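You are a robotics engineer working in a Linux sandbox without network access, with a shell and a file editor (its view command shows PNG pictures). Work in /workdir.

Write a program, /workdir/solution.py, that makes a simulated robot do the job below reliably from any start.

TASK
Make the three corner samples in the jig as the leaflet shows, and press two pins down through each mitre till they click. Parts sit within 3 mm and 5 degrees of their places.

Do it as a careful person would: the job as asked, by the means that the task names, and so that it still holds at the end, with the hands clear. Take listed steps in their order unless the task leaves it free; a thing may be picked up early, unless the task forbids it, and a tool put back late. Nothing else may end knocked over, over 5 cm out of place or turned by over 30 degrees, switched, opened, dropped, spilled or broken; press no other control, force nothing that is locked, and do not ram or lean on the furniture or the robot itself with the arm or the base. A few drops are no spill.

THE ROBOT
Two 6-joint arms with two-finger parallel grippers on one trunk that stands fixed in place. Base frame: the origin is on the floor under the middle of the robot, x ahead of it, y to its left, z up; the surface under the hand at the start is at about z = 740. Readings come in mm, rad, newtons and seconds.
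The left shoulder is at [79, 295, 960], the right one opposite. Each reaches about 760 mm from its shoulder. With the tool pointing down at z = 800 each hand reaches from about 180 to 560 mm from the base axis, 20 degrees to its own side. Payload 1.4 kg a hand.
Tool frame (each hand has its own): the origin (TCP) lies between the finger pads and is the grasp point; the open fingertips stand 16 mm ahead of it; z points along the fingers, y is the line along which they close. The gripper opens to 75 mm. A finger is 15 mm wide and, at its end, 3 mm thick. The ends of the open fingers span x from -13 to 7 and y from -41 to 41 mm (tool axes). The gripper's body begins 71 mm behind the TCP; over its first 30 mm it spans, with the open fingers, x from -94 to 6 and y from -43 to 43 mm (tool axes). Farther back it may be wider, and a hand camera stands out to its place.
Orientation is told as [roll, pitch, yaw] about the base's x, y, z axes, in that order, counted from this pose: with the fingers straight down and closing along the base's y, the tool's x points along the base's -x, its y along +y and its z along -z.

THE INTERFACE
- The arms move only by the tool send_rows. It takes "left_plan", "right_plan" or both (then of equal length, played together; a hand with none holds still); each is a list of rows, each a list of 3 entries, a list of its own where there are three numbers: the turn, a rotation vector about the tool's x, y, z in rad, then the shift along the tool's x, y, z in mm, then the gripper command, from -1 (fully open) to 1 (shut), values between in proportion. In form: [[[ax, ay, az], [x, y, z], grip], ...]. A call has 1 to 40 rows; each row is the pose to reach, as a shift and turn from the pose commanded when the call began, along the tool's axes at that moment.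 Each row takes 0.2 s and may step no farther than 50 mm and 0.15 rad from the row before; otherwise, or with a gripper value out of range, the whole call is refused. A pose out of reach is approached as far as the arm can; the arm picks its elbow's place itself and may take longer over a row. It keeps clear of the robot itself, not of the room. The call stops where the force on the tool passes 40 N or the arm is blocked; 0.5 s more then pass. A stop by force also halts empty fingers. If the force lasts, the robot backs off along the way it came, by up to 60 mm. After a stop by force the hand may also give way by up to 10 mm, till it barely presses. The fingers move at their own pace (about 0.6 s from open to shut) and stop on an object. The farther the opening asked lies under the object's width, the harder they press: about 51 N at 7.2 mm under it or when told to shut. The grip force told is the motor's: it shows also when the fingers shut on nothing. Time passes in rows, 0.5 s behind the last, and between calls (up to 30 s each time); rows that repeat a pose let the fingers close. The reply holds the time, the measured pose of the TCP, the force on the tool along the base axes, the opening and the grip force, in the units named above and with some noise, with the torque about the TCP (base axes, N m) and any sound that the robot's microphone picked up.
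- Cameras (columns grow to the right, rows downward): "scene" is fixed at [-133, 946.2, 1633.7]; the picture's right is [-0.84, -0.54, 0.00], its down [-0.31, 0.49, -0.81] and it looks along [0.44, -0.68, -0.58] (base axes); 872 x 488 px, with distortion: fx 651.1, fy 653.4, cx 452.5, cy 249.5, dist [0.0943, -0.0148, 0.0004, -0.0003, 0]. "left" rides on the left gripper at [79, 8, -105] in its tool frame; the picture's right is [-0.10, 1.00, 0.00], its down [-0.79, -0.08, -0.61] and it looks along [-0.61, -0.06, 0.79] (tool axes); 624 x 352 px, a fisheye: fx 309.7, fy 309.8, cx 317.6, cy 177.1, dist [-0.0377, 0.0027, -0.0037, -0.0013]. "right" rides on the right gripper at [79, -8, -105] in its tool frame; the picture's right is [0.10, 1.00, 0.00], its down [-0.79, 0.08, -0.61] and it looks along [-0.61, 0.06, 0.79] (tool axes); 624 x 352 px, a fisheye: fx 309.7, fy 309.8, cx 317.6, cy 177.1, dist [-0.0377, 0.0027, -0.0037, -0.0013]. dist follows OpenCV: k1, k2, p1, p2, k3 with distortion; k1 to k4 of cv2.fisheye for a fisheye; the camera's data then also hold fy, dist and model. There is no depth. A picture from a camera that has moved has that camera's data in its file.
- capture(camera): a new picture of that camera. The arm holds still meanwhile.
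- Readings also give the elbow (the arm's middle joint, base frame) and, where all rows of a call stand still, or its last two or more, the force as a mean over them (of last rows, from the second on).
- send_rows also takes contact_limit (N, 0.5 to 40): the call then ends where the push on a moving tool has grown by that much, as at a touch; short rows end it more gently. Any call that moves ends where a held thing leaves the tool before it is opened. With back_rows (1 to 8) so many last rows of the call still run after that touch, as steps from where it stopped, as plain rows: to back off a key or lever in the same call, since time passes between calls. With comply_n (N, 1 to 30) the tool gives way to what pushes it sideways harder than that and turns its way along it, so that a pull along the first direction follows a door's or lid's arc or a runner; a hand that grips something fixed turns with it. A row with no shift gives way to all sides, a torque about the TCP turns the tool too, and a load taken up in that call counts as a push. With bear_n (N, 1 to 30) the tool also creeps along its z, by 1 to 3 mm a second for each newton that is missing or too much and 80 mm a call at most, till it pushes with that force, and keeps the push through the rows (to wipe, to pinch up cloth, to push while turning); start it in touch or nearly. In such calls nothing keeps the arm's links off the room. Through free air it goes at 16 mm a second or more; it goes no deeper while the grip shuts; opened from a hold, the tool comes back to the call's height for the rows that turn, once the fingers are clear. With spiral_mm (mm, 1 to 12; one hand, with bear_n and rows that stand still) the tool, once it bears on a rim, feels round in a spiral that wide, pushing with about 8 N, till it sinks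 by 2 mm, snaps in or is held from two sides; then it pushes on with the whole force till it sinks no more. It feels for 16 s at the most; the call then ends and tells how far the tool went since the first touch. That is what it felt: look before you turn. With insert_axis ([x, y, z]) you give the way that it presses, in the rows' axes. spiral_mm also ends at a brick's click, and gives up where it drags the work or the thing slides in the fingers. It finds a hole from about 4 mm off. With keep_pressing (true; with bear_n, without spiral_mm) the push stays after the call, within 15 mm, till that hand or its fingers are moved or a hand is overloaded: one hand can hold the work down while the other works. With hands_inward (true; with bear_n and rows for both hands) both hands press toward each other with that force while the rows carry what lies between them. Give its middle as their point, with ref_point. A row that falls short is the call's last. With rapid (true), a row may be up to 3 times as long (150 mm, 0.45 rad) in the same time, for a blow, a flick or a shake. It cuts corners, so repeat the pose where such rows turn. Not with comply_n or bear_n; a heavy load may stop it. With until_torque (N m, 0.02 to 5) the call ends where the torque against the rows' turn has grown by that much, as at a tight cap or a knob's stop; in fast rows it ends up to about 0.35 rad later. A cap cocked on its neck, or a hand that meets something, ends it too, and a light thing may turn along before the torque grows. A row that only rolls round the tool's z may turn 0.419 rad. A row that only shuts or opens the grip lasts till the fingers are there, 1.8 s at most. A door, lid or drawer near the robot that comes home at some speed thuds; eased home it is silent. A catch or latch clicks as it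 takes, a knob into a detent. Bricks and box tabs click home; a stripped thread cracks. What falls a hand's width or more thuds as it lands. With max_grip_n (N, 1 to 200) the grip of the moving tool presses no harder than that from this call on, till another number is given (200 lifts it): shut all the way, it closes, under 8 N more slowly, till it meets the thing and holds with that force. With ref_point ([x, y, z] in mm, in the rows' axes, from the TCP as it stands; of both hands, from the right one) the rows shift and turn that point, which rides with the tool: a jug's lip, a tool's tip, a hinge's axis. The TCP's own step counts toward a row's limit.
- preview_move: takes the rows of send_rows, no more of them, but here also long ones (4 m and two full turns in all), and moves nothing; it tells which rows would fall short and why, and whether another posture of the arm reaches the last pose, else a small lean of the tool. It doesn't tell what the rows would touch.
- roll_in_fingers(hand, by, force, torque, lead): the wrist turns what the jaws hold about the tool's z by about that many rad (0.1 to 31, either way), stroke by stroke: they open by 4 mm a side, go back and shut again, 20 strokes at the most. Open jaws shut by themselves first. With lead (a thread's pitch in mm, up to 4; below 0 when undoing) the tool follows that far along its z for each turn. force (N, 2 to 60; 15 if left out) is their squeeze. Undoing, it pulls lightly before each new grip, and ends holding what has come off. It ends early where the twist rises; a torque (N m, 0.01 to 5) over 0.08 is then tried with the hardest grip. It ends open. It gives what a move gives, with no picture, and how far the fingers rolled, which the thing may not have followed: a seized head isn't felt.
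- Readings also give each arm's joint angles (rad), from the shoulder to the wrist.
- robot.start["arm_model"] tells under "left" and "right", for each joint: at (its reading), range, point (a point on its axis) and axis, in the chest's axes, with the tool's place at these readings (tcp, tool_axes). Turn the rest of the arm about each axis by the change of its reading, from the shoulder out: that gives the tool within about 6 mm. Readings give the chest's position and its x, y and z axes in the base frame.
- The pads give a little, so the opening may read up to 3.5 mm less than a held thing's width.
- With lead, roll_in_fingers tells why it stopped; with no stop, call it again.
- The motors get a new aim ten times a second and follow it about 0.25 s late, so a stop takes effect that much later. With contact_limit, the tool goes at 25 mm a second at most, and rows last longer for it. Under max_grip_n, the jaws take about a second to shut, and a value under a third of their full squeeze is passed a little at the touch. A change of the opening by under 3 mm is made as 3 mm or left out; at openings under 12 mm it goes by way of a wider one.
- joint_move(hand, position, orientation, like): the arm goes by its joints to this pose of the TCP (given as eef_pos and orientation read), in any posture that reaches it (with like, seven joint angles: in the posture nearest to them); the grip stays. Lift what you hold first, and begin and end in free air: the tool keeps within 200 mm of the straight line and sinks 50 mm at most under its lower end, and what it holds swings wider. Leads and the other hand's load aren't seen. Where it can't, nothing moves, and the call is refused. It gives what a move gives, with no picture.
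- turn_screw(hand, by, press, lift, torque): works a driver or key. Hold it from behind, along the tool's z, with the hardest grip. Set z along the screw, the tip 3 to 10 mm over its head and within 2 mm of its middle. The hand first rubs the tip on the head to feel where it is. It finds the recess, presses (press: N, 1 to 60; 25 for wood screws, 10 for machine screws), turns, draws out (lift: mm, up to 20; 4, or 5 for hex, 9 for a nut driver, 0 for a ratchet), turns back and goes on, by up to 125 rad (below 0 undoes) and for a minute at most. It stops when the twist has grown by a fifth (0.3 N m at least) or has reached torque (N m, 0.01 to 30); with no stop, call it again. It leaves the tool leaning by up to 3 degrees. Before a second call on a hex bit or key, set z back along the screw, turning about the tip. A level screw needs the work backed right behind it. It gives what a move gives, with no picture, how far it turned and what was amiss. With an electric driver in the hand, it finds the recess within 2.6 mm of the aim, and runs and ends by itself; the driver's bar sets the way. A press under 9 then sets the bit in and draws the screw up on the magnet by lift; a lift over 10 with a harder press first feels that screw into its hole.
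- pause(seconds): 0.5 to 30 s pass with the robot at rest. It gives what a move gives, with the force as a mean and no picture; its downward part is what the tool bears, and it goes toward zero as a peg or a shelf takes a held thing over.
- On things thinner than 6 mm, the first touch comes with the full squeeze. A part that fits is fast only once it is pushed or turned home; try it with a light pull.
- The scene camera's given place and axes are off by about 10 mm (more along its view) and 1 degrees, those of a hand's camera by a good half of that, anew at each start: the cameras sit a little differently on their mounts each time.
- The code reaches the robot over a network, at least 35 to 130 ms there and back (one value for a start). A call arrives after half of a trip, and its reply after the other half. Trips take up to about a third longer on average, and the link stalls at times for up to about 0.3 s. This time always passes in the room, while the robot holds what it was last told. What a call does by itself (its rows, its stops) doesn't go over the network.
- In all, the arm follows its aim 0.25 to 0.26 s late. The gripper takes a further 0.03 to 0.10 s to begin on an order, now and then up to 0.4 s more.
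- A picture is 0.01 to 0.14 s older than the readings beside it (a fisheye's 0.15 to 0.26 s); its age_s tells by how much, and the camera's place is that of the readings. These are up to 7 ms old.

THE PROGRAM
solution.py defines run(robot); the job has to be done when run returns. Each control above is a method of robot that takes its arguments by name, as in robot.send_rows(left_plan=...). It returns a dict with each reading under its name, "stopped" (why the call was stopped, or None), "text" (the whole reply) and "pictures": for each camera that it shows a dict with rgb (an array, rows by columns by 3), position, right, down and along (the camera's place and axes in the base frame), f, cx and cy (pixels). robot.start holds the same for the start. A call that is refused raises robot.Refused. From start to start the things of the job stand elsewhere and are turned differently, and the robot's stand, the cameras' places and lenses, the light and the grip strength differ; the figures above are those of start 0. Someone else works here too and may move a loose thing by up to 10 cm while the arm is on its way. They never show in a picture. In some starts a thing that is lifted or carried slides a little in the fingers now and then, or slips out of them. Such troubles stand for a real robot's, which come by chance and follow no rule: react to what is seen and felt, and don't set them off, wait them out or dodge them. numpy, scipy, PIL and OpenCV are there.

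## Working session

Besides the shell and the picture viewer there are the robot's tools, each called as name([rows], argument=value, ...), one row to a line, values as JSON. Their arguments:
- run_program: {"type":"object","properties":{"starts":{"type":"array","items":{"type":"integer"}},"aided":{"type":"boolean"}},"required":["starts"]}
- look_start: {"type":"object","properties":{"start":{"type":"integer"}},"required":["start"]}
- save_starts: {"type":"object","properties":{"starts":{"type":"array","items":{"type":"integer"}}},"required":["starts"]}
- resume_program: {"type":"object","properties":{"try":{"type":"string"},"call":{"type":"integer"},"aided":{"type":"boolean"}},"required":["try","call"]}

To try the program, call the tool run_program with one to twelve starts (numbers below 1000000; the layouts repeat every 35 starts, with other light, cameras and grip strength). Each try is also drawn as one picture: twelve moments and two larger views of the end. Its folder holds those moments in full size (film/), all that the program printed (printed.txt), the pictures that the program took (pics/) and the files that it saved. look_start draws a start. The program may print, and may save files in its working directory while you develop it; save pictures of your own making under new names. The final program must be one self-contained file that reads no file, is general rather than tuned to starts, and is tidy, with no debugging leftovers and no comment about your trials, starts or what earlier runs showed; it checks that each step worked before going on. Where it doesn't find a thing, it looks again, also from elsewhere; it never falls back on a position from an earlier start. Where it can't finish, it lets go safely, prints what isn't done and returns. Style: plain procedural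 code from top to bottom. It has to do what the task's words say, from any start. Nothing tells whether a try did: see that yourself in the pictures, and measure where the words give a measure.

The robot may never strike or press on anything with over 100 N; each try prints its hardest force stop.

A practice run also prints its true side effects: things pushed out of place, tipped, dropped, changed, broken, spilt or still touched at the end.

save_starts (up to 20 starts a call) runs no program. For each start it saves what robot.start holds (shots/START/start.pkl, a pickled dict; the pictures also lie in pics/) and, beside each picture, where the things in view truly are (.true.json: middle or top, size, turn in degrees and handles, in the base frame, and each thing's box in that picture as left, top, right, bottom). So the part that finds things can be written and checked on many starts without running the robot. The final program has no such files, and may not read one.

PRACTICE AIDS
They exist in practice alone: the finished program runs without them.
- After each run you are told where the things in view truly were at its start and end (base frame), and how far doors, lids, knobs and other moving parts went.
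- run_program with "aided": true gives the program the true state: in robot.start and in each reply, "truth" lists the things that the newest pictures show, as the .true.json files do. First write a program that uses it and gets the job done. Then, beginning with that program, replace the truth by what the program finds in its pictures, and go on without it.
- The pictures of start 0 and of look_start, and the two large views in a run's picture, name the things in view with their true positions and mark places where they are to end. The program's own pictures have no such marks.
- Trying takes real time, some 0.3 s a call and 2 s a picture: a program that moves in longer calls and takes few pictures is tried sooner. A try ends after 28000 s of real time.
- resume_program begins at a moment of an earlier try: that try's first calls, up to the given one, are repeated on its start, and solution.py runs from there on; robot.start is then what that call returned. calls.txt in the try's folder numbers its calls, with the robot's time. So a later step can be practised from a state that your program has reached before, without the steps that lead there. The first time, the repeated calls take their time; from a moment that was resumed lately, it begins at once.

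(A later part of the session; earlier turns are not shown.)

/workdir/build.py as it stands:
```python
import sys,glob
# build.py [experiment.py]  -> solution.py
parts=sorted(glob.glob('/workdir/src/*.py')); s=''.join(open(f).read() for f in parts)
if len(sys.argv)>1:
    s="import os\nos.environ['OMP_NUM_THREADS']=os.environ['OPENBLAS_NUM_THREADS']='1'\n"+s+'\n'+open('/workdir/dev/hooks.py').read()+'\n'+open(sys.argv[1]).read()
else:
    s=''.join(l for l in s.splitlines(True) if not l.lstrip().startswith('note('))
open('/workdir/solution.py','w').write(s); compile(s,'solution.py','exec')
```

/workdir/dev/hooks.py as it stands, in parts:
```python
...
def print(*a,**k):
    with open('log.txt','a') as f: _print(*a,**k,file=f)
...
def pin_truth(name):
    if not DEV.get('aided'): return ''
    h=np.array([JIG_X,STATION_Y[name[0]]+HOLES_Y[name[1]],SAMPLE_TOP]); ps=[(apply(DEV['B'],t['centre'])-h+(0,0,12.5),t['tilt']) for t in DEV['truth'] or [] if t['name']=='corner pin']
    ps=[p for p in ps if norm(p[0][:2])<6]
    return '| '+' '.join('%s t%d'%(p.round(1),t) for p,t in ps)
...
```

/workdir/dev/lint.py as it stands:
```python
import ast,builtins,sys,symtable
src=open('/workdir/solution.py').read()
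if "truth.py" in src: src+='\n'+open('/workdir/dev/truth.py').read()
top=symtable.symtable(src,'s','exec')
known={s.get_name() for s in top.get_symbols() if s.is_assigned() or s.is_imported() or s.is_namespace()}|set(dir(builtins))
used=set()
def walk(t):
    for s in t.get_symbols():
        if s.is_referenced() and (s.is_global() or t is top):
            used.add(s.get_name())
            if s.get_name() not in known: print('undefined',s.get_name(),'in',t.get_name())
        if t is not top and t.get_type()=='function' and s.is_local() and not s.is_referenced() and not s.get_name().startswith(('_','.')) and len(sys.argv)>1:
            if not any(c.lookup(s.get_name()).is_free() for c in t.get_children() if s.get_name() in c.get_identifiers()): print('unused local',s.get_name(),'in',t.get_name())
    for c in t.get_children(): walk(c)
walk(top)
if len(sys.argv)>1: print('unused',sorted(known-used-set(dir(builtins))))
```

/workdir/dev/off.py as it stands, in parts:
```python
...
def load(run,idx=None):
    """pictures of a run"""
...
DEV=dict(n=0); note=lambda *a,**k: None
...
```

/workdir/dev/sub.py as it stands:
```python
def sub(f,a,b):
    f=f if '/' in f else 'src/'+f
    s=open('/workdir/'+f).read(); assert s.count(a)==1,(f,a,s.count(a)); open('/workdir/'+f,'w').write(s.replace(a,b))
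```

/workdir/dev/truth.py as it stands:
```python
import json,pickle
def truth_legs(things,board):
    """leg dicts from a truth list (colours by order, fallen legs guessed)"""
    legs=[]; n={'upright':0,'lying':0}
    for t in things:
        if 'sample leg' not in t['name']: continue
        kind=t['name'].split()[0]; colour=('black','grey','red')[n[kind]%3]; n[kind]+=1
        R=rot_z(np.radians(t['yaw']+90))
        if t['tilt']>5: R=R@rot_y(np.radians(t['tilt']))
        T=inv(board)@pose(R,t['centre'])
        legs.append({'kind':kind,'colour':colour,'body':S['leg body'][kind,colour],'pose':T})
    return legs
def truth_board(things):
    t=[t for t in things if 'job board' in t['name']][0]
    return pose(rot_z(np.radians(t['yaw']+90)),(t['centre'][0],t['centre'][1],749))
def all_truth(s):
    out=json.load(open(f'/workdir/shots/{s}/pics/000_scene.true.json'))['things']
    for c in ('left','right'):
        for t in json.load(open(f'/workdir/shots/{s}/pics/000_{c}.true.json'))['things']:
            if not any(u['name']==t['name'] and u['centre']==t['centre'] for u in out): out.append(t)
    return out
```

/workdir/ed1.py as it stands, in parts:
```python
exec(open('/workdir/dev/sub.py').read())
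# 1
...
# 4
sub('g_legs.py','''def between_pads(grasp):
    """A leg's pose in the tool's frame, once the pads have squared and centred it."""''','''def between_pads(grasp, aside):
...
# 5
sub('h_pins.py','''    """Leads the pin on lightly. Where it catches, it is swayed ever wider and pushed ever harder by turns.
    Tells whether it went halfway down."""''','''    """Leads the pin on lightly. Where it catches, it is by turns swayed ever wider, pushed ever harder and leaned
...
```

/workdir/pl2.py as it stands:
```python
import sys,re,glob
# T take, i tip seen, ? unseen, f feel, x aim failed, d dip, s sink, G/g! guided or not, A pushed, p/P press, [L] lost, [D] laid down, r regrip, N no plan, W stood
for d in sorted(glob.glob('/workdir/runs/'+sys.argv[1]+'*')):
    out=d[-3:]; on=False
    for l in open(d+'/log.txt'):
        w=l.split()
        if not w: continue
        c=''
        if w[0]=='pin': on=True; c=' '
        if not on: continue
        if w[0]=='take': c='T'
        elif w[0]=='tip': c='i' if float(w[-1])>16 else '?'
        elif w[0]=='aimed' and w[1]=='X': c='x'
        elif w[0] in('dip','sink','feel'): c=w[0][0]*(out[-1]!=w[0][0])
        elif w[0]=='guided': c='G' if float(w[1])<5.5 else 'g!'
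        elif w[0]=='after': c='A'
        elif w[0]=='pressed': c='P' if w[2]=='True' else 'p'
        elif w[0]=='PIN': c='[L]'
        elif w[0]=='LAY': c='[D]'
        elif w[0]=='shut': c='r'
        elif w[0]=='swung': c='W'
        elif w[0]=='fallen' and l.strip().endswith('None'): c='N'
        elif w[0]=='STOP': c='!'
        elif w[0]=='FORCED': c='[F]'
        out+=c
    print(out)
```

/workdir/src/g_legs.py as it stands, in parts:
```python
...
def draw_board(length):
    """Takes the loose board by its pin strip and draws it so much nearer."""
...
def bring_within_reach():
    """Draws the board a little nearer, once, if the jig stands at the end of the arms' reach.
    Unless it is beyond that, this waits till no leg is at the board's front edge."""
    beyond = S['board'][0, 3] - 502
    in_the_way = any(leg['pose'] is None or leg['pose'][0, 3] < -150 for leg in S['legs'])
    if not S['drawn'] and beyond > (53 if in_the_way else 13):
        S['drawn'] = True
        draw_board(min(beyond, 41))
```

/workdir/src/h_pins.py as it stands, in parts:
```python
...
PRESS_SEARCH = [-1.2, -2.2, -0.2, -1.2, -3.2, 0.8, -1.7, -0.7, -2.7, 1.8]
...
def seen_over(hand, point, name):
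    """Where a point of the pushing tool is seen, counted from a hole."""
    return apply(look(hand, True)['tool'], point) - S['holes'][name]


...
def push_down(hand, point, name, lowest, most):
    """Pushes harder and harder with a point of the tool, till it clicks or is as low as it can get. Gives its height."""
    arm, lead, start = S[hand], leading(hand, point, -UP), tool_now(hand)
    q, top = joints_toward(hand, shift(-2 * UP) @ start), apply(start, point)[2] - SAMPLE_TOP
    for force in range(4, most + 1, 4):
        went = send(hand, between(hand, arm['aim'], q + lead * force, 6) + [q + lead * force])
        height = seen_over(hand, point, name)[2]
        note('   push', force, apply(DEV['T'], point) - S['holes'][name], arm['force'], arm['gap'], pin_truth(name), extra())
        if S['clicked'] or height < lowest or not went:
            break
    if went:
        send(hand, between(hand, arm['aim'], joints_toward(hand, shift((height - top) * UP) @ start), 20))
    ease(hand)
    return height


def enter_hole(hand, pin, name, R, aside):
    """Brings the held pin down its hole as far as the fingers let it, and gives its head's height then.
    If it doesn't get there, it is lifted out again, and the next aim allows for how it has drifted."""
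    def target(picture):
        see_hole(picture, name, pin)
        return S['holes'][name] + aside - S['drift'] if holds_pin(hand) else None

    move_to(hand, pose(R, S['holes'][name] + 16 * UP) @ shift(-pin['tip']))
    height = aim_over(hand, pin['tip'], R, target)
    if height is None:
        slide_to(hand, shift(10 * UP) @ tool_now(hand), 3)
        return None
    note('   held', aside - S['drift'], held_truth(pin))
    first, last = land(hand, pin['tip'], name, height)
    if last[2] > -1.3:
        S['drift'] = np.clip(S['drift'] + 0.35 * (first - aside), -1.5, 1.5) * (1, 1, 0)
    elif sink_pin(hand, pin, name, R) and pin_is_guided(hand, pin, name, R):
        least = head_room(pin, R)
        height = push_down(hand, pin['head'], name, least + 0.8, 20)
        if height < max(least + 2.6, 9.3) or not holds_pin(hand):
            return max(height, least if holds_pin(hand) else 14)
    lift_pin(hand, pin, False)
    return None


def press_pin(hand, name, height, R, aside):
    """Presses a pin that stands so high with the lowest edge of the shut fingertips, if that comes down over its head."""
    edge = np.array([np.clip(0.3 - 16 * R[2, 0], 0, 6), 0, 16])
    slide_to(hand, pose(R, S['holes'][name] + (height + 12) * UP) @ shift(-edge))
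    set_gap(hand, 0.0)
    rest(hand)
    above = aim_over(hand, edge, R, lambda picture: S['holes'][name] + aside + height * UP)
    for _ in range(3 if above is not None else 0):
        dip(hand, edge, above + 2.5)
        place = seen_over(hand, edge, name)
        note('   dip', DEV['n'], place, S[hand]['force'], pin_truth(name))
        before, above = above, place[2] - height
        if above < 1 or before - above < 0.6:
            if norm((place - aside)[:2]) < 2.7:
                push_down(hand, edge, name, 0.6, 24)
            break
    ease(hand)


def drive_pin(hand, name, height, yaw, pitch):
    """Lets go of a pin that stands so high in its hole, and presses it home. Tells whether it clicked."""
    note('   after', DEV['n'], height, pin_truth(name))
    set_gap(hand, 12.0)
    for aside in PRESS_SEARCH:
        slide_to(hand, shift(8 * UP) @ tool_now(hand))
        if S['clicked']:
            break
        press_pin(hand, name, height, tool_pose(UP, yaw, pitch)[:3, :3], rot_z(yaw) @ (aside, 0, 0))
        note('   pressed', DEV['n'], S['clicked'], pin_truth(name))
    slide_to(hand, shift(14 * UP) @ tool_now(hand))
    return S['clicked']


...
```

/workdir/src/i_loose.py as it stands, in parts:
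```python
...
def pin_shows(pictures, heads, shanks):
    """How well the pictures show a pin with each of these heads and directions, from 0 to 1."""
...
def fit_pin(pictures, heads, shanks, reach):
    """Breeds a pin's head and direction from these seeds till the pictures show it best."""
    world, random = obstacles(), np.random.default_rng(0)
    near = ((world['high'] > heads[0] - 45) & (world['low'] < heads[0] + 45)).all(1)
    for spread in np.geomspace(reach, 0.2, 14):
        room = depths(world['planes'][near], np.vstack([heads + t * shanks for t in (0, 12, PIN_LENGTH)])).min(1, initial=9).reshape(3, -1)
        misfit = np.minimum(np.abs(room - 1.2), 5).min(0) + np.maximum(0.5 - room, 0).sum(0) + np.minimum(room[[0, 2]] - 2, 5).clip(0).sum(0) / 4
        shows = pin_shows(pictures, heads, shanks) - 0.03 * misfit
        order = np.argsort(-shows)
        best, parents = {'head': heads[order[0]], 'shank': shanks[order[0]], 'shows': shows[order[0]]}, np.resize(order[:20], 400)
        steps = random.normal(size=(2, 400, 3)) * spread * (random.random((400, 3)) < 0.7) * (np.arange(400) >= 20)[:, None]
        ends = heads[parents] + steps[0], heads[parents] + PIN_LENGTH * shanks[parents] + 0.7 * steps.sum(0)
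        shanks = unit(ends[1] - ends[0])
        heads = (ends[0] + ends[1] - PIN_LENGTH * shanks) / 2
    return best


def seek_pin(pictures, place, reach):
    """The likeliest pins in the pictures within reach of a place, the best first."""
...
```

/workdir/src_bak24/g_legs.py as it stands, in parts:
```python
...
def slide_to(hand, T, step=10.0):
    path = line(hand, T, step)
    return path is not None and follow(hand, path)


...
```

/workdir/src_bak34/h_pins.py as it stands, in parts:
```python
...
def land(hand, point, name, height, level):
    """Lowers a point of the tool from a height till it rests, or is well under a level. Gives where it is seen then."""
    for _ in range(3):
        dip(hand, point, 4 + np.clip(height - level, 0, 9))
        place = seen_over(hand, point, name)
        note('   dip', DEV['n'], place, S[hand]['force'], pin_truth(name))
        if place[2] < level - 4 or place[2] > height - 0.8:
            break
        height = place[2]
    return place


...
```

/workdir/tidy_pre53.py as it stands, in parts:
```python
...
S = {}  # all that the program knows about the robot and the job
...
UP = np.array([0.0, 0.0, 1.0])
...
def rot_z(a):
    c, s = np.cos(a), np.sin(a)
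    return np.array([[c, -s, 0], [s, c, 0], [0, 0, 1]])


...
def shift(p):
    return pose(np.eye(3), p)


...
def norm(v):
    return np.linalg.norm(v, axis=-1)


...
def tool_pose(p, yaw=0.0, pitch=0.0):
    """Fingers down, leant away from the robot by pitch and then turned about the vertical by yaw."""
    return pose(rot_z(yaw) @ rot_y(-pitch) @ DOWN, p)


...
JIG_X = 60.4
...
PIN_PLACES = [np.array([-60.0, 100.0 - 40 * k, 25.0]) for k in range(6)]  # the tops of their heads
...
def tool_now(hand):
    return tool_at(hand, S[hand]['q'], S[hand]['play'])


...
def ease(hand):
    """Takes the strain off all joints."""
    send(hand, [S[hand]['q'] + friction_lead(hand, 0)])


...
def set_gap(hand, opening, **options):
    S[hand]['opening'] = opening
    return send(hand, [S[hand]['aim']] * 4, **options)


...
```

View /workdir/runs/053_start501/film.png

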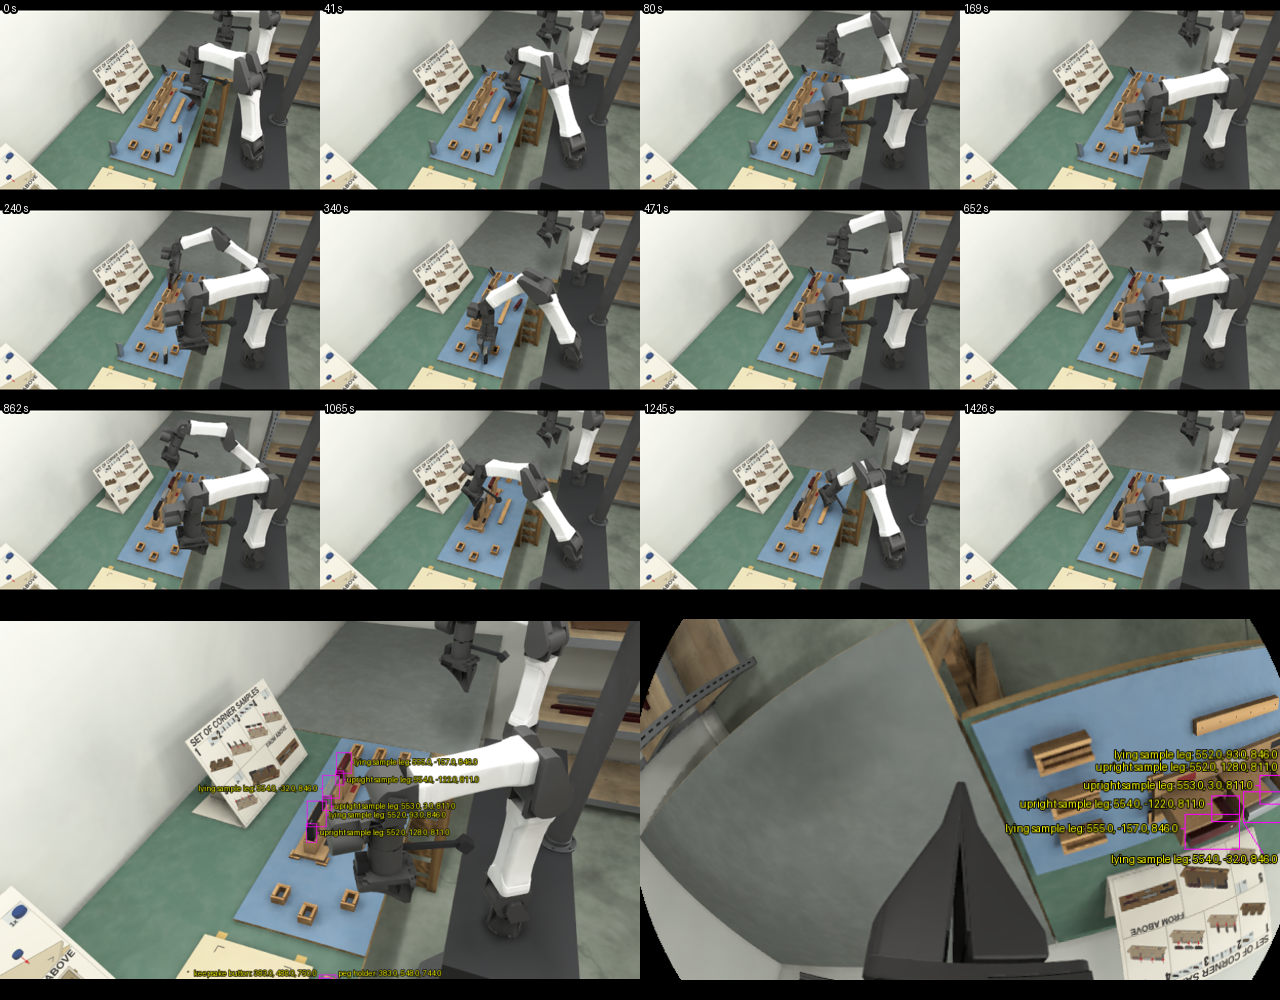

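```bash
cd /workdir; sed -n 118,136p runs/053_start506/log.txt | sed -E 's/ +/ /g' | cut -c1-170; sed -n 243,250p runs/053_start506/log.txt | sed -E 's/ +/ /g'| cut -c1-120; grep -oh "heard: [a-z ,]*" runs/053*/log.txt runs/04[5-7]*/log.txt | sort | uniq -c; cat > t152.py <<'E'
import glob,re,numpy as np
n=m=0; H=[]
for f in glob.glob('runs/053*/log.txt')+glob.glob('runs/04[5-7]*/log.txt'):
    L=open(f).read().split('\n')
    for i,l in enumerate(L):
        if l.strip().startswith('pressed') and 'True' in l:
            j=i-1
            while 'STOP' in L[j]: j-=1
            if 'snap' in L[j]:
                n+=1; v=re.findall(r'push (\d+) \[([^\]]*)\]',L[j]); 
                if v: H.append([float(v[0][0])]+[float(x) for x in v[0][1].split()])
            else: m+=1; print(f[5:17],re.sub(' +',' ',L[j])[:110])
print(n,m); H=np.array(H); print(np.percentile(H,[0,5,25,50,75,95,100],axis=0).round(1))
E
python t152.py | tail -30; grep -h SURPRISE runs/053*/log.txt | sed -E 's/ +/ /g'
```

```text
 gap 0.0 [ 3.9 0.7 6. 3.8 -25.4 1.8]
 found 1 83 missing []
 odd 35 [('r', np.float64(29.8), np.float64(-0.1), np.float64(0.53), 22), ('r', np.float64(29.8), np.float64(-0.0), np.float64(0.53), 17), ('r', np.float64(29.8), np.floa
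lying black t 662 right n3 c26.6 w30 skew12.1 from [ 228. -391. 15.] [ 0.52 0.21 -0.83] to [ -90. -204. 26.] [-0.28 0.22 -0.94] rest
 leg 84 0.54 93 [-1.8 0.5 -0.5 7.4 19.5 9.1]
 leg 85 0.43 133 [ 0.5 0.1 -0.8 11.1 11.5 3.6]
 gap 29.2 [ 2.1 -1.3 1.6 10. -10.2 -0.5]
 slid? 0.19 0.33
 grasp 86 0.33 91 [ 12.7 0.4 -11.3 3.7 203.4 15. ]
 STOP jump right stopped (right hand): the held thing left the tool; the commanded pose is now the measured one
 LOST 1.8 stopped (right hand): the held thing left the tool; the commanded pose is now the measured one
 STOP right stopped in row 2 (right hand): the force on the tool passed its limit at 40 N (the readings are from after the stop); the commanded pose is now the measured o
 found 1 90 missing []
lying black t 756 left n2 c10.4 w18 skew0.0 from [-127. -180. 20.] [ 0.61 -0.46 -0.64] to [-120. 245. 58.] [ 0. -0.64 -0.77] rest
 leg 91 0.50 55 [ 0.2 0.5 0.1 2.3 -0.4 -1. ]
 leg 92 0.50 50 [ 0.1 0.1 -0.1 1.8 3. -1. ]
 gap 17.0 [ 0.3 -1.3 1.1 -2.5 -4.7 -1.9]
 grasp 93 0.58 38 [ 0.7 0.1 0.1 2.9 11. 3.7]
 grasp 94 0.64 49 [ 0. 0. -0. 0.9 1.6 1.4]
 push 8 [-3.74 0.46 9.13] [-2.5 0.3 8.3] 0.0 | stops so far: 1, the hardest at 40 N
 push 12 [-3.98 0.55 9.02] [-0.1 0.6 13.8] 0.0 | stops so far: 1, the hardest at 40 N
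 push 16 [-4.11 0.53 8.94] [-0.1 0.2 17.3] 0.0 | stops so far: 1, the hardest at 40 N
 push 20 [-4.2 0.6 8.81] [ 2.3 -1.1 22. ] 0.0 | stops so far: 1, the hardest at 40 N
 STOP left stopped in row 3 (left hand): the force on the tool passed its limit at 47 N (the readings are from after the
 push 24 [-2.03 0.47 2.19] [-0.3 -0.1 -0.1] 0.0 | heard: snap | stops so far: 2, the hardest at 47 N | stopped in row 3 
 pressed 195 True | 
pin ('red', 1) ('right', array([0.5 , 0.29, 0.48])) t 1158 
    123 heard: snap
      6 heard: snap 
      1 heard: thud 
128 0
[[ 8.  -8.4 -3.5  0.4]
 [ 8.  -5.2 -1.5  0.9]
 [12.  -3.4 -0.5  1.5]
 [12.  -2.6  0.2  1.9]
 [12.  -2.   1.   2.1]
 [12.  -0.5  1.7  3.4]
 [24.   0.4  3.6  4.9]]
 SURPRISE 91 [ 0.2 0.3 -3.3 4.1 7.1 -0.7] elbow 0.76
 SURPRISE 251 [-1. 0.5 -1.7 0.4 4.6 0.5] elbow 0.59
 SURPRISE 253 [-0.6 0.4 -3.7 0.5 4. 0. ] elbow 0.58
 SURPRISE 255 [ 1.1 0.3 1.3 0.2 -5. 0.3] elbow 0.60
 SURPRISE 114 [ 1.6 -0.5 1.5 -4.7 -3.8 -0.7] elbow 0.61
 SURPRISE 188 [-2. -0.9 -3. -3.5 6.5 -0.2] elbow 0.96
 SURPRISE 79 [-0.9 0. -2.6 0.5 2.2 2. ] elbow 0.96
 SURPRISE 101 [-5.5 2.3 -0.8 0.1 1.9 1. ] elbow 0.67
 SURPRISE 66 [ 2. 0.6 3. 4.3 -7.7 0.6] elbow 0.67
 SURPRISE 94 [ 1.6 0.1 1.4 2.3 -3.3 -1. ] elbow 0.82
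 SURPRISE 95 [ 2.2 0.2 1.8 3.2 -5.5 -0.9] elbow 0.82
 SURPRISE 231 [-1.6 1.1 -4.9 5.6 7.2 0.7] elbow 0.64
 SURPRISE 260 [ 0.9 -0.2 1.5 -2.4 -3.2 1.5] elbow 0.93
 SURPRISE 105 [ 0.2 -0.2 2.7 5.2 -7.6 1.4] elbow 0.62
 SURPRISE 44 [ 3. 2.4 -0.2 0.2 3. 3.1] elbow 0.98
 SURPRISE 177 [-1.2 0.6 -3.5 3. 4.8 0.8] elbow 0.74
```

```bash
cd /workdir; cat > ed2.py <<'E'
exec(open('/workdir/dev/sub.py').read())
sub('h_pins.py','''till it clicks or is as low as it can get. Gives its height."""''','''till it clicks or is as low as it can get. Gives its place
    then, counted from the hole."""''')
sub('h_pins.py','''        height = seen_over(hand, point, name)[2]
        note('   push', force,''','''        place = seen_over(hand, point, name)
        note('   push', force,''')
sub('h_pins.py',"if S['clicked'] or height < lowest or not went:","if S['clicked'] or place[2] < lowest or not went:")
sub('h_pins.py','''shift((height - top) * UP) @ start), 20))
    ease(hand)
    return height''','''shift((place[2] - top) * UP) @ start), 20))
    ease(hand)
    return place''')
sub('h_pins.py',"height = push_down(hand, pin['head'], name, least + 0.8, 20)","height = push_down(hand, pin['head'], name, least + 0.8, 20)[2]")
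sub('h_pins.py','''if that comes down over its head."""
    edge = np.array([np.clip(0.3 - 16 * R[2, 0], 0, 6), 0, 16])''','''if that comes down over its head.
    Tells whether the pin is home: it has clicked, or its head bears the hardest push right on the sample's top."""
    edge, home = np.array([np.clip(0.3 - 16 * R[2, 0], 0, 6), 0, 16]), False''')
sub('h_pins.py','''                push_down(hand, edge, name, 0.6, 24)
            break
    ease(hand)
''','''                place = push_down(hand, edge, name, 0.6, 24)
                home = norm(place[:2]) < 2.2 and 0.75 < place[2] < 1.6
            break
    ease(hand)
    return home or S['clicked']
''')
sub('h_pins.py','''and presses it home. Tells whether it clicked."""
    note('   after', DEV['n'], height, pin_truth(name))
    set_gap(hand, 12.0)
    for aside in PRESS_SEARCH:
        slide_to(hand, shift(8 * UP) @ tool_now(hand))
        if S['clicked']:
            break
        press_pin(hand, name, height, tool_pose(UP, yaw, pitch)[:3, :3], rot_z(yaw) @ (aside, 0, 0))
        note('   pressed', DEV['n'], S['clicked'], pin_truth(name))
    slide_to(hand, shift(14 * UP) @ tool_now(hand))
    return S['clicked']
''','''and presses it home. Tells whether it got there."""
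    note('   after', DEV['n'], height, pin_truth(name))
    set_gap(hand, 12.0)
    home = False
    for aside in PRESS_SEARCH:
        slide_to(hand, shift(8 * UP) @ tool_now(hand))
        if home or S['clicked']:
            break
        home = press_pin(hand, name, height, tool_pose(UP, yaw, pitch)[:3, :3], rot_z(yaw) @ (aside, 0, 0))
        note('   pressed', DEV['n'], S['clicked'], home, pin_truth(name))
    slide_to(hand, shift(14 * UP) @ tool_now(hand))
    return home or S['clicked']
''')
sub('i_loose.py','''        shows = pin_shows(pictures, heads, shanks) - 0.03 * misfit
''','''        on_bead = (np.abs(heads + 12 * shanks - (JIG_X - 12.2, 0, 108)) < (4.2, 190, 12)).all(1)  # it looks much like a pin
        shows = pin_shows(pictures, heads, shanks) - 0.03 * misfit - 0.3 * on_bead
''')
sub('g_legs.py',"draw_board(min(beyond, 41))","draw_board(41 if beyond > 53 else min(beyond, 34))")
E
python ed2.py; grep -n "pressed" pl2.py; cat > t153.py <<'E'
exec(open('/workdir/dev/off.py').read())
note=print
def loose_truth(*a): return ''
for run,idx,place in (('053_start501',range(112,121),(59,-83,142)),('053_start506',range(334,355),(64,30,137))):
    st=pickle.load(open(f'runs/{run}/S.pkl','rb'))
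    pics=load(run,idx)
    for l,(k,c,T) in zip(S['legs'],pics[0]['d']['legs']): l['pose']=T
    S['seeking']=False; S['pins']=[None]+list(PIN_PLACES[1:]) if '501' in run else [None,None,None,None,None,None]
    for n,reach in ((3,70),(7,95),(len(pics),125)):
        print(run,n,[('%.2f'%f['shows'],(f['head']+12.5*f['shank']).round().astype(int).tolist()) for f in seek_pin(pics[:n],np.array(place),reach)[:4]])
E
python t153.py
```

```text
17:        elif w[0]=='pressed': c='P' if w[2]=='True' else 'p'
053_start501 3 [('0.44', [63, -63, 16]), ('0.43', [58, -63, 16]), ('0.42', [53, -141, 113]), ('0.30', [53, -116, 113])]
053_start501 7 [('0.37', [59, -51, 102]), ('0.33', [53, -155, 112]), ('0.33', [53, -148, 112]), ('0.32', [53, -15, 99])]
053_start501 9 [('0.44', [60, -63, 16]), ('0.37', [51, -92, 95]), ('0.37', [51, -92, 95]), ('0.33', [53, -154, 112])]
053_start506 3 [('0.44', [52, -15, 100]), ('0.34', [50, 42, 58]), ('0.29', [110, 75, 1]), ('0.27', [49, 61, 40])]
053_start506 7 [('0.47', [52, -39, 99]), ('0.40', [62, 74, 102]), ('0.38', [61, -52, 105]), ('0.28', [52, 9, 99])]
053_start506 21 [('0.47', [53, -39, 99]), ('0.46', [61, -89, 113]), ('0.46', [61, -84, 113]), ('0.45', [52, 8, 98])]
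```

```bash
cd /workdir; python build.py && python dev/lint.py; grep -c "" solution.py; grep -n "DEV\|note(\|truth" solution.py | head; cp solution.py tidy_054.py; mkdir -p src_bak54; cp src/* src_bak54/; sync
```

```text
2675
```

run_program(starts=[2001,2002,2003,2004,2005,2006,2007,2008,2009,2010,2011,2012])

```text
start 2001: the program ran to its end; ended at 1335 s after 1134 calls; force stops 0; side effects: none; picture: runs/054_start2001/film.png
truly, at the start (base frame, mm): upright sample leg middle [468.0, 328.0, 799.0], turned -123.0 degrees; lying sample leg middle [390.0, -160.0, 764.0], turned -5.0 degrees; upright sample leg middle [691.0, 377.0, 799.0], turned 160.0 degrees; lying sample leg middle [436.0, 47.0, 764.0], turned 88.0 degrees; upright sample leg middle [454.0, 403.0, 799.0], turned 126.0 degrees; lying sample leg middle [367.0, -81.0, 764.0], turned 50.0 degrees; corner sample job board middle [530.0, 18.0, 757.0], turned -90.0 degrees; keepsake button middle [383.0, 538.0, 750.0], turned -90.0 degrees; pinning jig middle [590.0, 18.0, 798.0], turned -90.0 degrees; peg holder middle [383.0, 598.0, 744.0], turned -90.0 degrees
truly, at the end (base frame, mm): upright sample leg middle [568.0, 175.0, 811.0], turned -92.0 degrees; lying sample leg middle [568.0, 140.0, 846.0], turned -92.0 degrees; upright sample leg middle [565.0, 50.0, 811.0], turned -92.0 degrees; lying sample leg middle [564.0, 15.0, 846.0], turned -92.0 degrees; upright sample leg middle [561.0, -74.0, 811.0], turned -92.0 degrees; lying sample leg middle [560.0, -110.0, 846.0], turned -92.0 degrees; corner pin middle [569.0, 183.0, 849.0], turned -145.0 degrees; keepsake button middle [383.0, 538.0, 750.0], turned -90.0 degrees; peg holder middle [383.0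, 598.0, 744.0], turned -90.0 degrees; keepsake plate middle [383.0, 638.0, 750.0], turned -90.0 degrees
All three samples are made and pinned.

start 2002: the program ran to its end; ended at 1087 s after 869 calls; force stops 0; side effects: none; picture: runs/054_start2002/film.png
truly, at the start (base frame, mm): upright sample leg middle [397.0, 283.0, 799.0], turned -172.0 degrees; lying sample leg middle [628.0, -58.0, 764.0], turned 101.0 degrees; upright sample leg middle [615.0, 188.0, 799.0], turned 90.0 degrees; lying sample leg middle [350.0, -57.0, 764.0], turned 138.0 degrees; upright sample leg middle [638.0, 142.0, 799.0], turned 116.0 degrees; lying sample leg middle [345.0, -266.0, 764.0], turned 104.0 degrees; corner sample job board middle [480.0, 18.0, 757.0], turned -90.0 degrees; pinning jig middle [540.0, 18.0, 798.0], turned -90.0 degrees; keepsake button middle [333.0, 538.0, 750.0], turned -90.0 degrees
truly, at the end (base frame, mm): upright sample leg middle [540.0, 178.0, 811.0], turned -90.0 degrees; lying sample leg middle [540.0, 142.0, 846.0], turned -90.0 degrees; upright sample leg middle [540.0, 53.0, 811.0], turned -90.0 degrees; lying sample leg middle [540.0, 17.0, 846.0], turned -90.0 degrees; upright sample leg middle [540.0, -72.0, 811.0], turned -91.0 degrees; lying sample leg middle [540.0, -107.0, 846.0], turned -91.0 degrees; corner pin middle [540.0, 186.0, 849.0], turned 98.0 degrees
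All three samples are made and pinned.

start 2003: the program ran to its end; ended at 1281 s after 1019 calls; force stops 0; side effects: none; picture: runs/054_start2003/film.png
truly, at the start (base frame, mm): upright sample leg middle [359.0, 413.0, 799.0], turned -13.0 degrees; lying sample leg middle [327.0, -280.0, 764.0], turned -106.0 degrees; upright sample leg middle [457.0, 241.0, 799.0], turned 117.0 degrees; lying sample leg middle [447.0, -306.0, 764.0], turned -53.0 degrees; upright sample leg middle [453.0, 307.0, 799.0], turned 81.0 degrees; lying sample leg middle [584.0, -174.0, 758.0], turned 31.0 degrees; corner sample job board middle [480.0, 68.0, 757.0], turned -90.0 degrees; pinning jig middle [540.0, 68.0, 798.0], turned -90.0 degrees
truly, at the end (base frame, mm): upright sample leg middle [539.0, 228.0, 811.0], turned -90.0 degrees; lying sample leg middle [540.0, 193.0, 846.0], turned -90.0 degrees; upright sample leg middle [540.0, 103.0, 811.0], turned -90.0 degrees; lying sample leg middle [540.0, 68.0, 846.0], turned -90.0 degrees; upright sample leg middle [540.0, -22.0, 811.0], turned -90.0 degrees; lying sample leg middle [540.0, -57.0, 846.0], turned -90.0 degrees; corner pin middle [539.0, 236.0, 850.0], turned -91.0 degrees; corner pin middle [540.0, 111.0, 850.0], turned 98.0 degrees
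All three samples are made and pinned.

start 2004: the program ran to its end; ended at 1065 s after 907 calls; force stops 0; side effects: none; picture: runs/054_start2004/film.png
truly, at the start (base frame, mm): upright sample leg middle [467.0, 183.0, 799.0], turned -117.0 degrees; lying sample leg middle [351.0, -216.0, 764.0], turned -8.0 degrees; upright sample leg middle [319.0, 204.0, 799.0], turned 146.0 degrees; lying sample leg middle [633.0, -429.0, 764.0], turned -7.0 degrees; upright sample leg middle [304.0, 84.0, 790.0], turned 53.0 degrees; lying sample leg middle [633.0, -273.0, 764.0], turned 96.0 degrees; corner sample job board middle [480.0, -82.0, 757.0], turned -90.0 degrees; pinning jig middle [540.0, -82.0, 798.0], turned -90.0 degrees; keepsake button middle [333.0, 438.0, 750.0], turned -90.0 degrees
truly, at the end (base frame, mm): upright sample leg middle [540.0, 78.0, 811.0], turned -90.0 degrees; lying sample leg middle [540.0, 42.0, 846.0], turned -90.0 degrees; upright sample leg middle [540.0, -47.0, 811.0], turned -90.0 degrees; lying sample leg middle [540.0, -82.0, 846.0], turned -90.0 degrees; upright sample leg middle [540.0, -172.0, 811.0], turned -90.0 degrees; lying sample leg middle [540.0, -208.0, 846.0], turned -90.0 degrees
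All three samples are made and pinned.

start 2005: the program ran to its end; ended at 1094 s after 898 calls; force stops 0; side effects: none; picture: runs/054_start2005/film.png
truly, at the start (base frame, mm): upright sample leg middle [374.0, 430.0, 799.0], turned -37.0 degrees; lying sample leg middle [518.0, -283.0, 764.0], turned -86.0 degrees; upright sample leg middle [605.0, 369.0, 799.0], turned -108.0 degrees; lying sample leg middle [322.0, -36.0, 764.0], turned 100.0 degrees; upright sample leg middle [627.0, 324.0, 799.0], turned 21.0 degrees; lying sample leg middle [632.0, 36.0, 764.0], turned 67.0 degrees; keepsake button middle [333.0, 588.0, 750.0], turned -90.0 degrees; corner sample job board middle [480.0, 68.0, 757.0], turned -90.0 degrees; pinning jig middle [540.0, 68.0, 798.0], turned -90.0 degrees; peg holder middle [333.0, 648.0, 744.0], turned -90.0 degrees
truly, at the end (base frame, mm): upright sample leg middle [540.0, 228.0, 811.0], turned -90.0 degrees; lying sample leg middle [540.0, 193.0, 846.0], turned -90.0 degrees; upright sample leg middle [540.0, 103.0, 811.0], turned -90.0 degrees; lying sample leg middle [540.0, 68.0, 846.0], turned -90.0 degrees; upright sample leg middle [540.0, -22.0, 811.0], turned -90.0 degrees; lying sample leg middle [540.0, -57.0, 846.0], turned -91.0 degrees; corner pin middle [540.0, 236.0, 851.0], turned -79.0 degrees; keepsake button middle [333.0, 588.0, 750.0], turned -90.0 degrees; peg holder middle [333.0, 648.0, 744.0], turned -90.0 degrees; keepsake plate middle [333.0, 688.0, 750.0], turned -90.0 degrees
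All three samples are made and pinned.

start 2006: the program ran to its end; ended at 1317 s after 1052 calls; force stops 0; side effects: none; picture: runs/054_start2006/film.png
truly, at the start (base frame, mm): upright sample leg middle [464.0, 343.0, 799.0], turned 99.0 degrees; lying sample leg middle [695.0, -407.0, 764.0], turned 126.0 degrees; upright sample leg middle [681.0, 368.0, 799.0], turned -108.0 degrees; lying sample leg middle [408.0, -239.0, 764.0], turned -96.0 degrees; upright sample leg middle [398.0, 195.0, 799.0], turned 106.0 degrees; lying sample leg middle [406.0, -97.0, 764.0], turned 78.0 degrees; corner sample job board middle [530.0, -32.0, 757.0], turned -90.0 degrees; pinning jig middle [590.0, -32.0, 798.0], turned -90.0 degrees
truly, at the end (base frame, mm): upright sample leg middle [561.0, 129.0, 811.0], turned -90.0 degrees; lying sample leg middle [561.0, 94.0, 846.0], turned -90.0 degrees; upright sample leg middle [562.0, 4.0, 811.0], turned -90.0 degrees; lying sample leg middle [563.0, -31.0, 846.0], turned -90.0 degrees; upright sample leg middle [563.0, -121.0, 811.0], turned -90.0 degrees; lying sample leg middle [564.0, -156.0, 846.0], turned -90.0 degrees
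All three samples are made and pinned.

start 2007: the program ran to its end; ended at 1560 s after 1183 calls; force stops 0; side effects: none; picture: runs/054_start2007/film.png
truly, at the start (base frame, mm): upright sample leg middle [538.0, 242.0, 799.0], turned -17.0 degrees; lying sample leg middle [709.0, -327.0, 764.0], turned -77.0 degrees; upright sample leg middle [568.0, 83.0, 799.0], turned 64.0 degrees; lying sample leg middle [444.0, -26.0, 764.0], turned 179.0 degrees; upright sample leg middle [428.0, 106.0, 799.0], turned -91.0 degrees; lying sample leg middle [552.0, -224.0, 764.0], turned -84.0 degrees; corner sample job board middle [580.0, -32.0, 757.0], turned -90.0 degrees; pinning jig middle [640.0, -32.0, 798.0], turned -90.0 degrees; keepsake button middle [433.0, 488.0, 750.0], turned -90.0 degrees
truly, at the end (base frame, mm): upright sample leg middle [606.0, 127.0, 811.0], turned -91.0 degrees; lying sample leg middle [606.0, 91.0, 846.0], turned -91.0 degrees; upright sample leg middle [604.0, 2.0, 811.0], turned -92.0 degrees; lying sample leg middle [603.0, -33.0, 846.0], turned -92.0 degrees; upright sample leg middle [601.0, -123.0, 811.0], turned -92.0 degrees; lying sample leg middle [600.0, -158.0, 846.0], turned -92.0 degrees; keepsake button middle [433.0, 488.0, 750.0], turned -90.0 degrees; peg holder middle [433.0, 548.0, 744.0], turned -90.0 degrees; keepsake plate middle [433.0, 588.0, 750.0], turned -90.0 degrees
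All three samples are made and pinned.

start 2008: the program ran to its end; ended at 1407 s after 1082 calls; force stops 0; side effects: none; picture: runs/054_start2008/film.png
truly, at the start (base frame, mm): upright sample leg middle [355.0, 168.0, 790.0], turned 72.0 degrees; lying sample leg middle [338.0, -374.0, 749.0], turned -125.0 degrees; upright sample leg middle [540.0, 55.0, 799.0], turned 115.0 degrees; lying sample leg middle [396.0, -117.0, 764.0], turned 133.0 degrees; upright sample leg middle [485.0, 62.0, 799.0], turned 95.0 degrees; lying sample leg middle [591.0, -413.0, 764.0], turned 16.0 degrees; keepsake button middle [383.0, 338.0, 750.0], turned -90.0 degrees; corner sample job board middle [530.0, -182.0, 757.0], turned -90.0 degrees; peg holder middle [383.0, 398.0, 744.0], turned -90.0 degrees
truly, at the end (base frame, mm): upright sample leg middle [590.0, -21.0, 811.0], turned -90.0 degrees; lying sample leg middle [590.0, -56.0, 846.0], turned -90.0 degrees; upright sample leg middle [590.0, -146.0, 811.0], turned -90.0 degrees; lying sample leg middle [590.0, -182.0, 846.0], turned -90.0 degrees; upright sample leg middle [590.0, -272.0, 811.0], turned -90.0 degrees; lying sample leg middle [590.0, -307.0, 846.0], turned -90.0 degrees; corner pin middle [590.0, -13.0, 850.0], turned -173.0 degrees; corner pin middle [590.0, -22.0, 849.0], turned -15.0 degrees; corner pin middle [590.0, -138.0, 851.0], turned -92.0 degrees; corner pin middle [590.0, -147.0, 849.0], turned -98.0 degrees; peg holder middle [383.0, 398.0, 744.0], turned -90.0 degrees; keepsake button middle [383.0, 338.0, 750.0], turned -90.0 degrees
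All three samples are made and pinned.

start 2009: the program ran to its end; ended at 2565 s after 1355 calls; force stops 0; side effects: sample lying silver on the floor; picture: runs/054_start2009/film.png
truly, at the start (base frame, mm): upright sample leg middle [527.0, 347.0, 799.0], turned 3.0 degrees; lying sample leg middle [466.0, 84.0, 764.0], turned 57.0 degrees; upright sample leg middle [730.0, 470.0, 799.0], turned -141.0 degrees; lying sample leg middle [534.0, -309.0, 764.0], turned 88.0 degrees; upright sample leg middle [581.0, 398.0, 799.0], turned 38.0 degrees; lying sample leg middle [509.0, -130.0, 764.0], turned -89.0 degrees; corner sample job board middle [580.0, 68.0, 757.0], turned -90.0 degrees; pinning jig middle [640.0, 68.0, 798.0], turned -90.0 degrees; keepsake button middle [433.0, 588.0, 750.0], turned -90.0 degrees
truly, at the end (base frame, mm): upright sample leg middle [633.0, 345.0, 771.0], turned 1.0 degrees; lying sample leg middle [669.0, 312.0, 761.0], turned 1.0 degrees; upright sample leg middle [601.0, 106.0, 811.0], turned -89.0 degrees; lying sample leg middle [395.0, 223.0, 9.0], turned 33.0 degrees; upright sample leg middle [603.0, -19.0, 811.0], turned -89.0 degrees; lying sample leg middle [603.0, -54.0, 846.0], turned -90.0 degrees; corner pin middle [481.0, 88.0, 761.0], turned -90.0 degrees; corner pin middle [481.0, 48.0, 761.0], turned -90.0 degrees; keepsake button middle [433.0, 588.0, 750.0], turned -90.0 degrees; peg holder middle [433.0, 648.0, 744.0], turned -90.0 degrees; keepsake plate middle [433.0, 688.0, 750.0], turned -90.0 degrees
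Not done: the grey lying leg is not in the jig; the grey sample's outer pin is not home; the grey sample's inner pin is not home; the black sample's inner pin is not home.

start 2010: the program ran to its end; ended at 1067 s after 898 calls; force stops 0; side effects: none; picture: runs/054_start2010/film.png
truly, at the start (base frame, mm): upright sample leg middle [271.0, 123.0, 799.0], turned 174.0 degrees; lying sample leg middle [315.0, -270.0, 764.0], turned -177.0 degrees; upright sample leg middle [235.0, 297.0, 799.0], turned -63.0 degrees; lying sample leg middle [241.0, -114.0, 764.0], turned 29.0 degrees; upright sample leg middle [403.0, 225.0, 799.0], turned -103.0 degrees; lying sample leg middle [597.0, -364.0, 755.0], turned 111.0 degrees; pinning jig middle [440.0, -32.0, 798.0], turned -90.0 degrees; corner sample job board middle [380.0, -32.0, 757.0], turned -90.0 degrees; leaflet middle [714.0, -46.0, 873.0], turned -100.0 degrees; keepsake button middle [233.0, 488.0, 750.0], turned -90.0 degrees
truly, at the end (base frame, mm): upright sample leg middle [440.0, 128.0, 811.0], turned -90.0 degrees; lying sample leg middle [440.0, 93.0, 846.0], turned -90.0 degrees; upright sample leg middle [439.0, 3.0, 811.0], turned -90.0 degrees; lying sample leg middle [440.0, -32.0, 846.0], turned -90.0 degrees; upright sample leg middle [439.0, -122.0, 811.0], turned -90.0 degrees; lying sample leg middle [440.0, -157.0, 846.0], turned -90.0 degrees; corner pin middle [440.0, 136.0, 850.0], turned -82.0 degrees; corner pin middle [439.0, 11.0, 849.0], turned 110.0 degrees; corner pin middle [439.0, 2.0, 850.0], turned 70.0 degrees; corner pin middle [439.0, -114.0, 849.0], turned -101.0 degrees; corner pin middle [439.0, -123.0, 850.0], turned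 -82.0 degrees; keepsake button middle [233.0, 488.0, 750.0], turned -90.0 degrees; peg holder middle [233.0, 548.0, 744.0], turned -90.0 degrees; keepsake plate middle [233.0, 588.0, 750.0], turned -90.0 degrees
All three samples are made and pinned.

start 2011: the program ran to its end; ended at 1031 s after 698 calls; force stops 0; side effects: none; picture: runs/054_start2011/film.png
truly, at the start (base frame, mm): upright sample leg middle [369.0, 300.0, 799.0], turned -95.0 degrees; lying sample leg middle [688.0, -293.0, 764.0], turned -78.0 degrees; upright sample leg middle [544.0, 346.0, 799.0], turned 12.0 degrees; lying sample leg middle [524.0, -210.0, 764.0], turned -5.0 degrees; upright sample leg middle [633.0, 457.0, 799.0], turned -119.0 degrees; lying sample leg middle [396.0, 166.0, 764.0], turned 71.0 degrees; keepsake button middle [383.0, 588.0, 750.0], turned -90.0 degrees; peg holder middle [383.0, 648.0, 744.0], turned -90.0 degrees; keepsake plate middle [383.0, 688.0, 750.0], turned -90.0 degrees; corner sample job board middle [530.0, 68.0, 757.0], turned -90.0 degrees; pinning jig middle [590.0, 68.0, 798.0], turned -90.0 degrees
truly, at the end (base frame, mm): upright sample leg middle [560.0, 228.0, 811.0], turned -90.0 degrees; lying sample leg middle [732.0, -286.0, 749.0], turned -99.0 degrees; upright sample leg middle [561.0, 104.0, 811.0], turned -90.0 degrees; lying sample leg middle [561.0, 68.0, 846.0], turned -90.0 degrees; upright sample leg middle [561.0, -21.0, 811.0], turned -90.0 degrees; lying sample leg middle [561.0, -56.0, 846.0], turned -90.0 degrees; corner pin middle [441.0, 128.0, 761.0], turned -90.0 degrees; corner pin middle [561.0, 112.0, 849.0], turned -43.0 degrees; keepsake button middle [383.0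, 588.0, 750.0], turned -90.0 degrees; peg holder middle [383.0, 648.0, 744.0], turned -90.0 degrees; keepsake plate middle [383.0, 688.0, 750.0], turned -90.0 degrees
Not done: the black lying leg is not in the jig; the black sample's outer pin is not home; the black sample's inner pin is not home.

start 2012: the program ran to its end; ended at 908 s after 767 calls; force stops 0; side effects: none; picture: runs/054_start2012/film.png
truly, at the start (base frame, mm): upright sample leg middle [390.0, 322.0, 799.0], turned -43.0 degrees; lying sample leg middle [342.0, -425.0, 764.0], turned -24.0 degrees; upright sample leg middle [462.0, 257.0, 799.0], turned -32.0 degrees; lying sample leg middle [300.0, 8.0, 764.0], turned 96.0 degrees; upright sample leg middle [406.0, 190.0, 799.0], turned 36.0 degrees; lying sample leg middle [329.0, -137.0, 764.0], turned 76.0 degrees; corner sample job board middle [430.0, -32.0, 757.0], turned -90.0 degrees; pinning jig middle [490.0, -32.0, 798.0], turned -90.0 degrees; keepsake button middle [283.0, 488.0, 750.0], turned -90.0 degrees; peg holder middle [283.0, 548.0, 744.0], turned -90.0 degrees; keepsake plate middle [283.0, 588.0, 750.0], turned -90.0 degrees
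truly, at the end (base frame, mm): upright sample leg middle [490.0, 128.0, 811.0], turned -90.0 degrees; lying sample leg middle [490.0, 93.0, 846.0], turned -90.0 degrees; upright sample leg middle [490.0, 3.0, 811.0], turned -90.0 degrees; lying sample leg middle [490.0, -32.0, 846.0], turned -90.0 degrees; upright sample leg middle [490.0, -122.0, 811.0], turned -90.0 degrees; lying sample leg middle [490.0, -157.0, 846.0], turned -90.0 degrees
All three samples are made and pinned.
```

```bash
cd /workdir; ls runs/054_start2009 runs/054_start2009/film; ls runs/054_start2009/pics | wc -l; ls runs/054_start2009/pics | head -5; grep -v "capture$\|send_rows$\|joint_move$" runs/054_start2009/calls.txt | cut -c1-200 | head -20; echo; grep -v "capture$\|send_rows$\|joint_move$" runs/054_start2011/calls.txt | cut -c1-200 | head
```

```text
runs/054_start2009:
calls.txt
film
film.png
pics
printed.txt
solution.py

runs/054_start2009/film:
00_0s.png
01_51s.png
02_129s.png
03_217s.png
04_341s.png
05_546s.png
06_920s.png
07_1154s.png
08_1427s.png
09_1777s.png
10_2189s.png
11_2565s.png
682
000_left.json
000_left.png
000_right.json
000_right.png
000_scene.json

604 950.8 s pause
```

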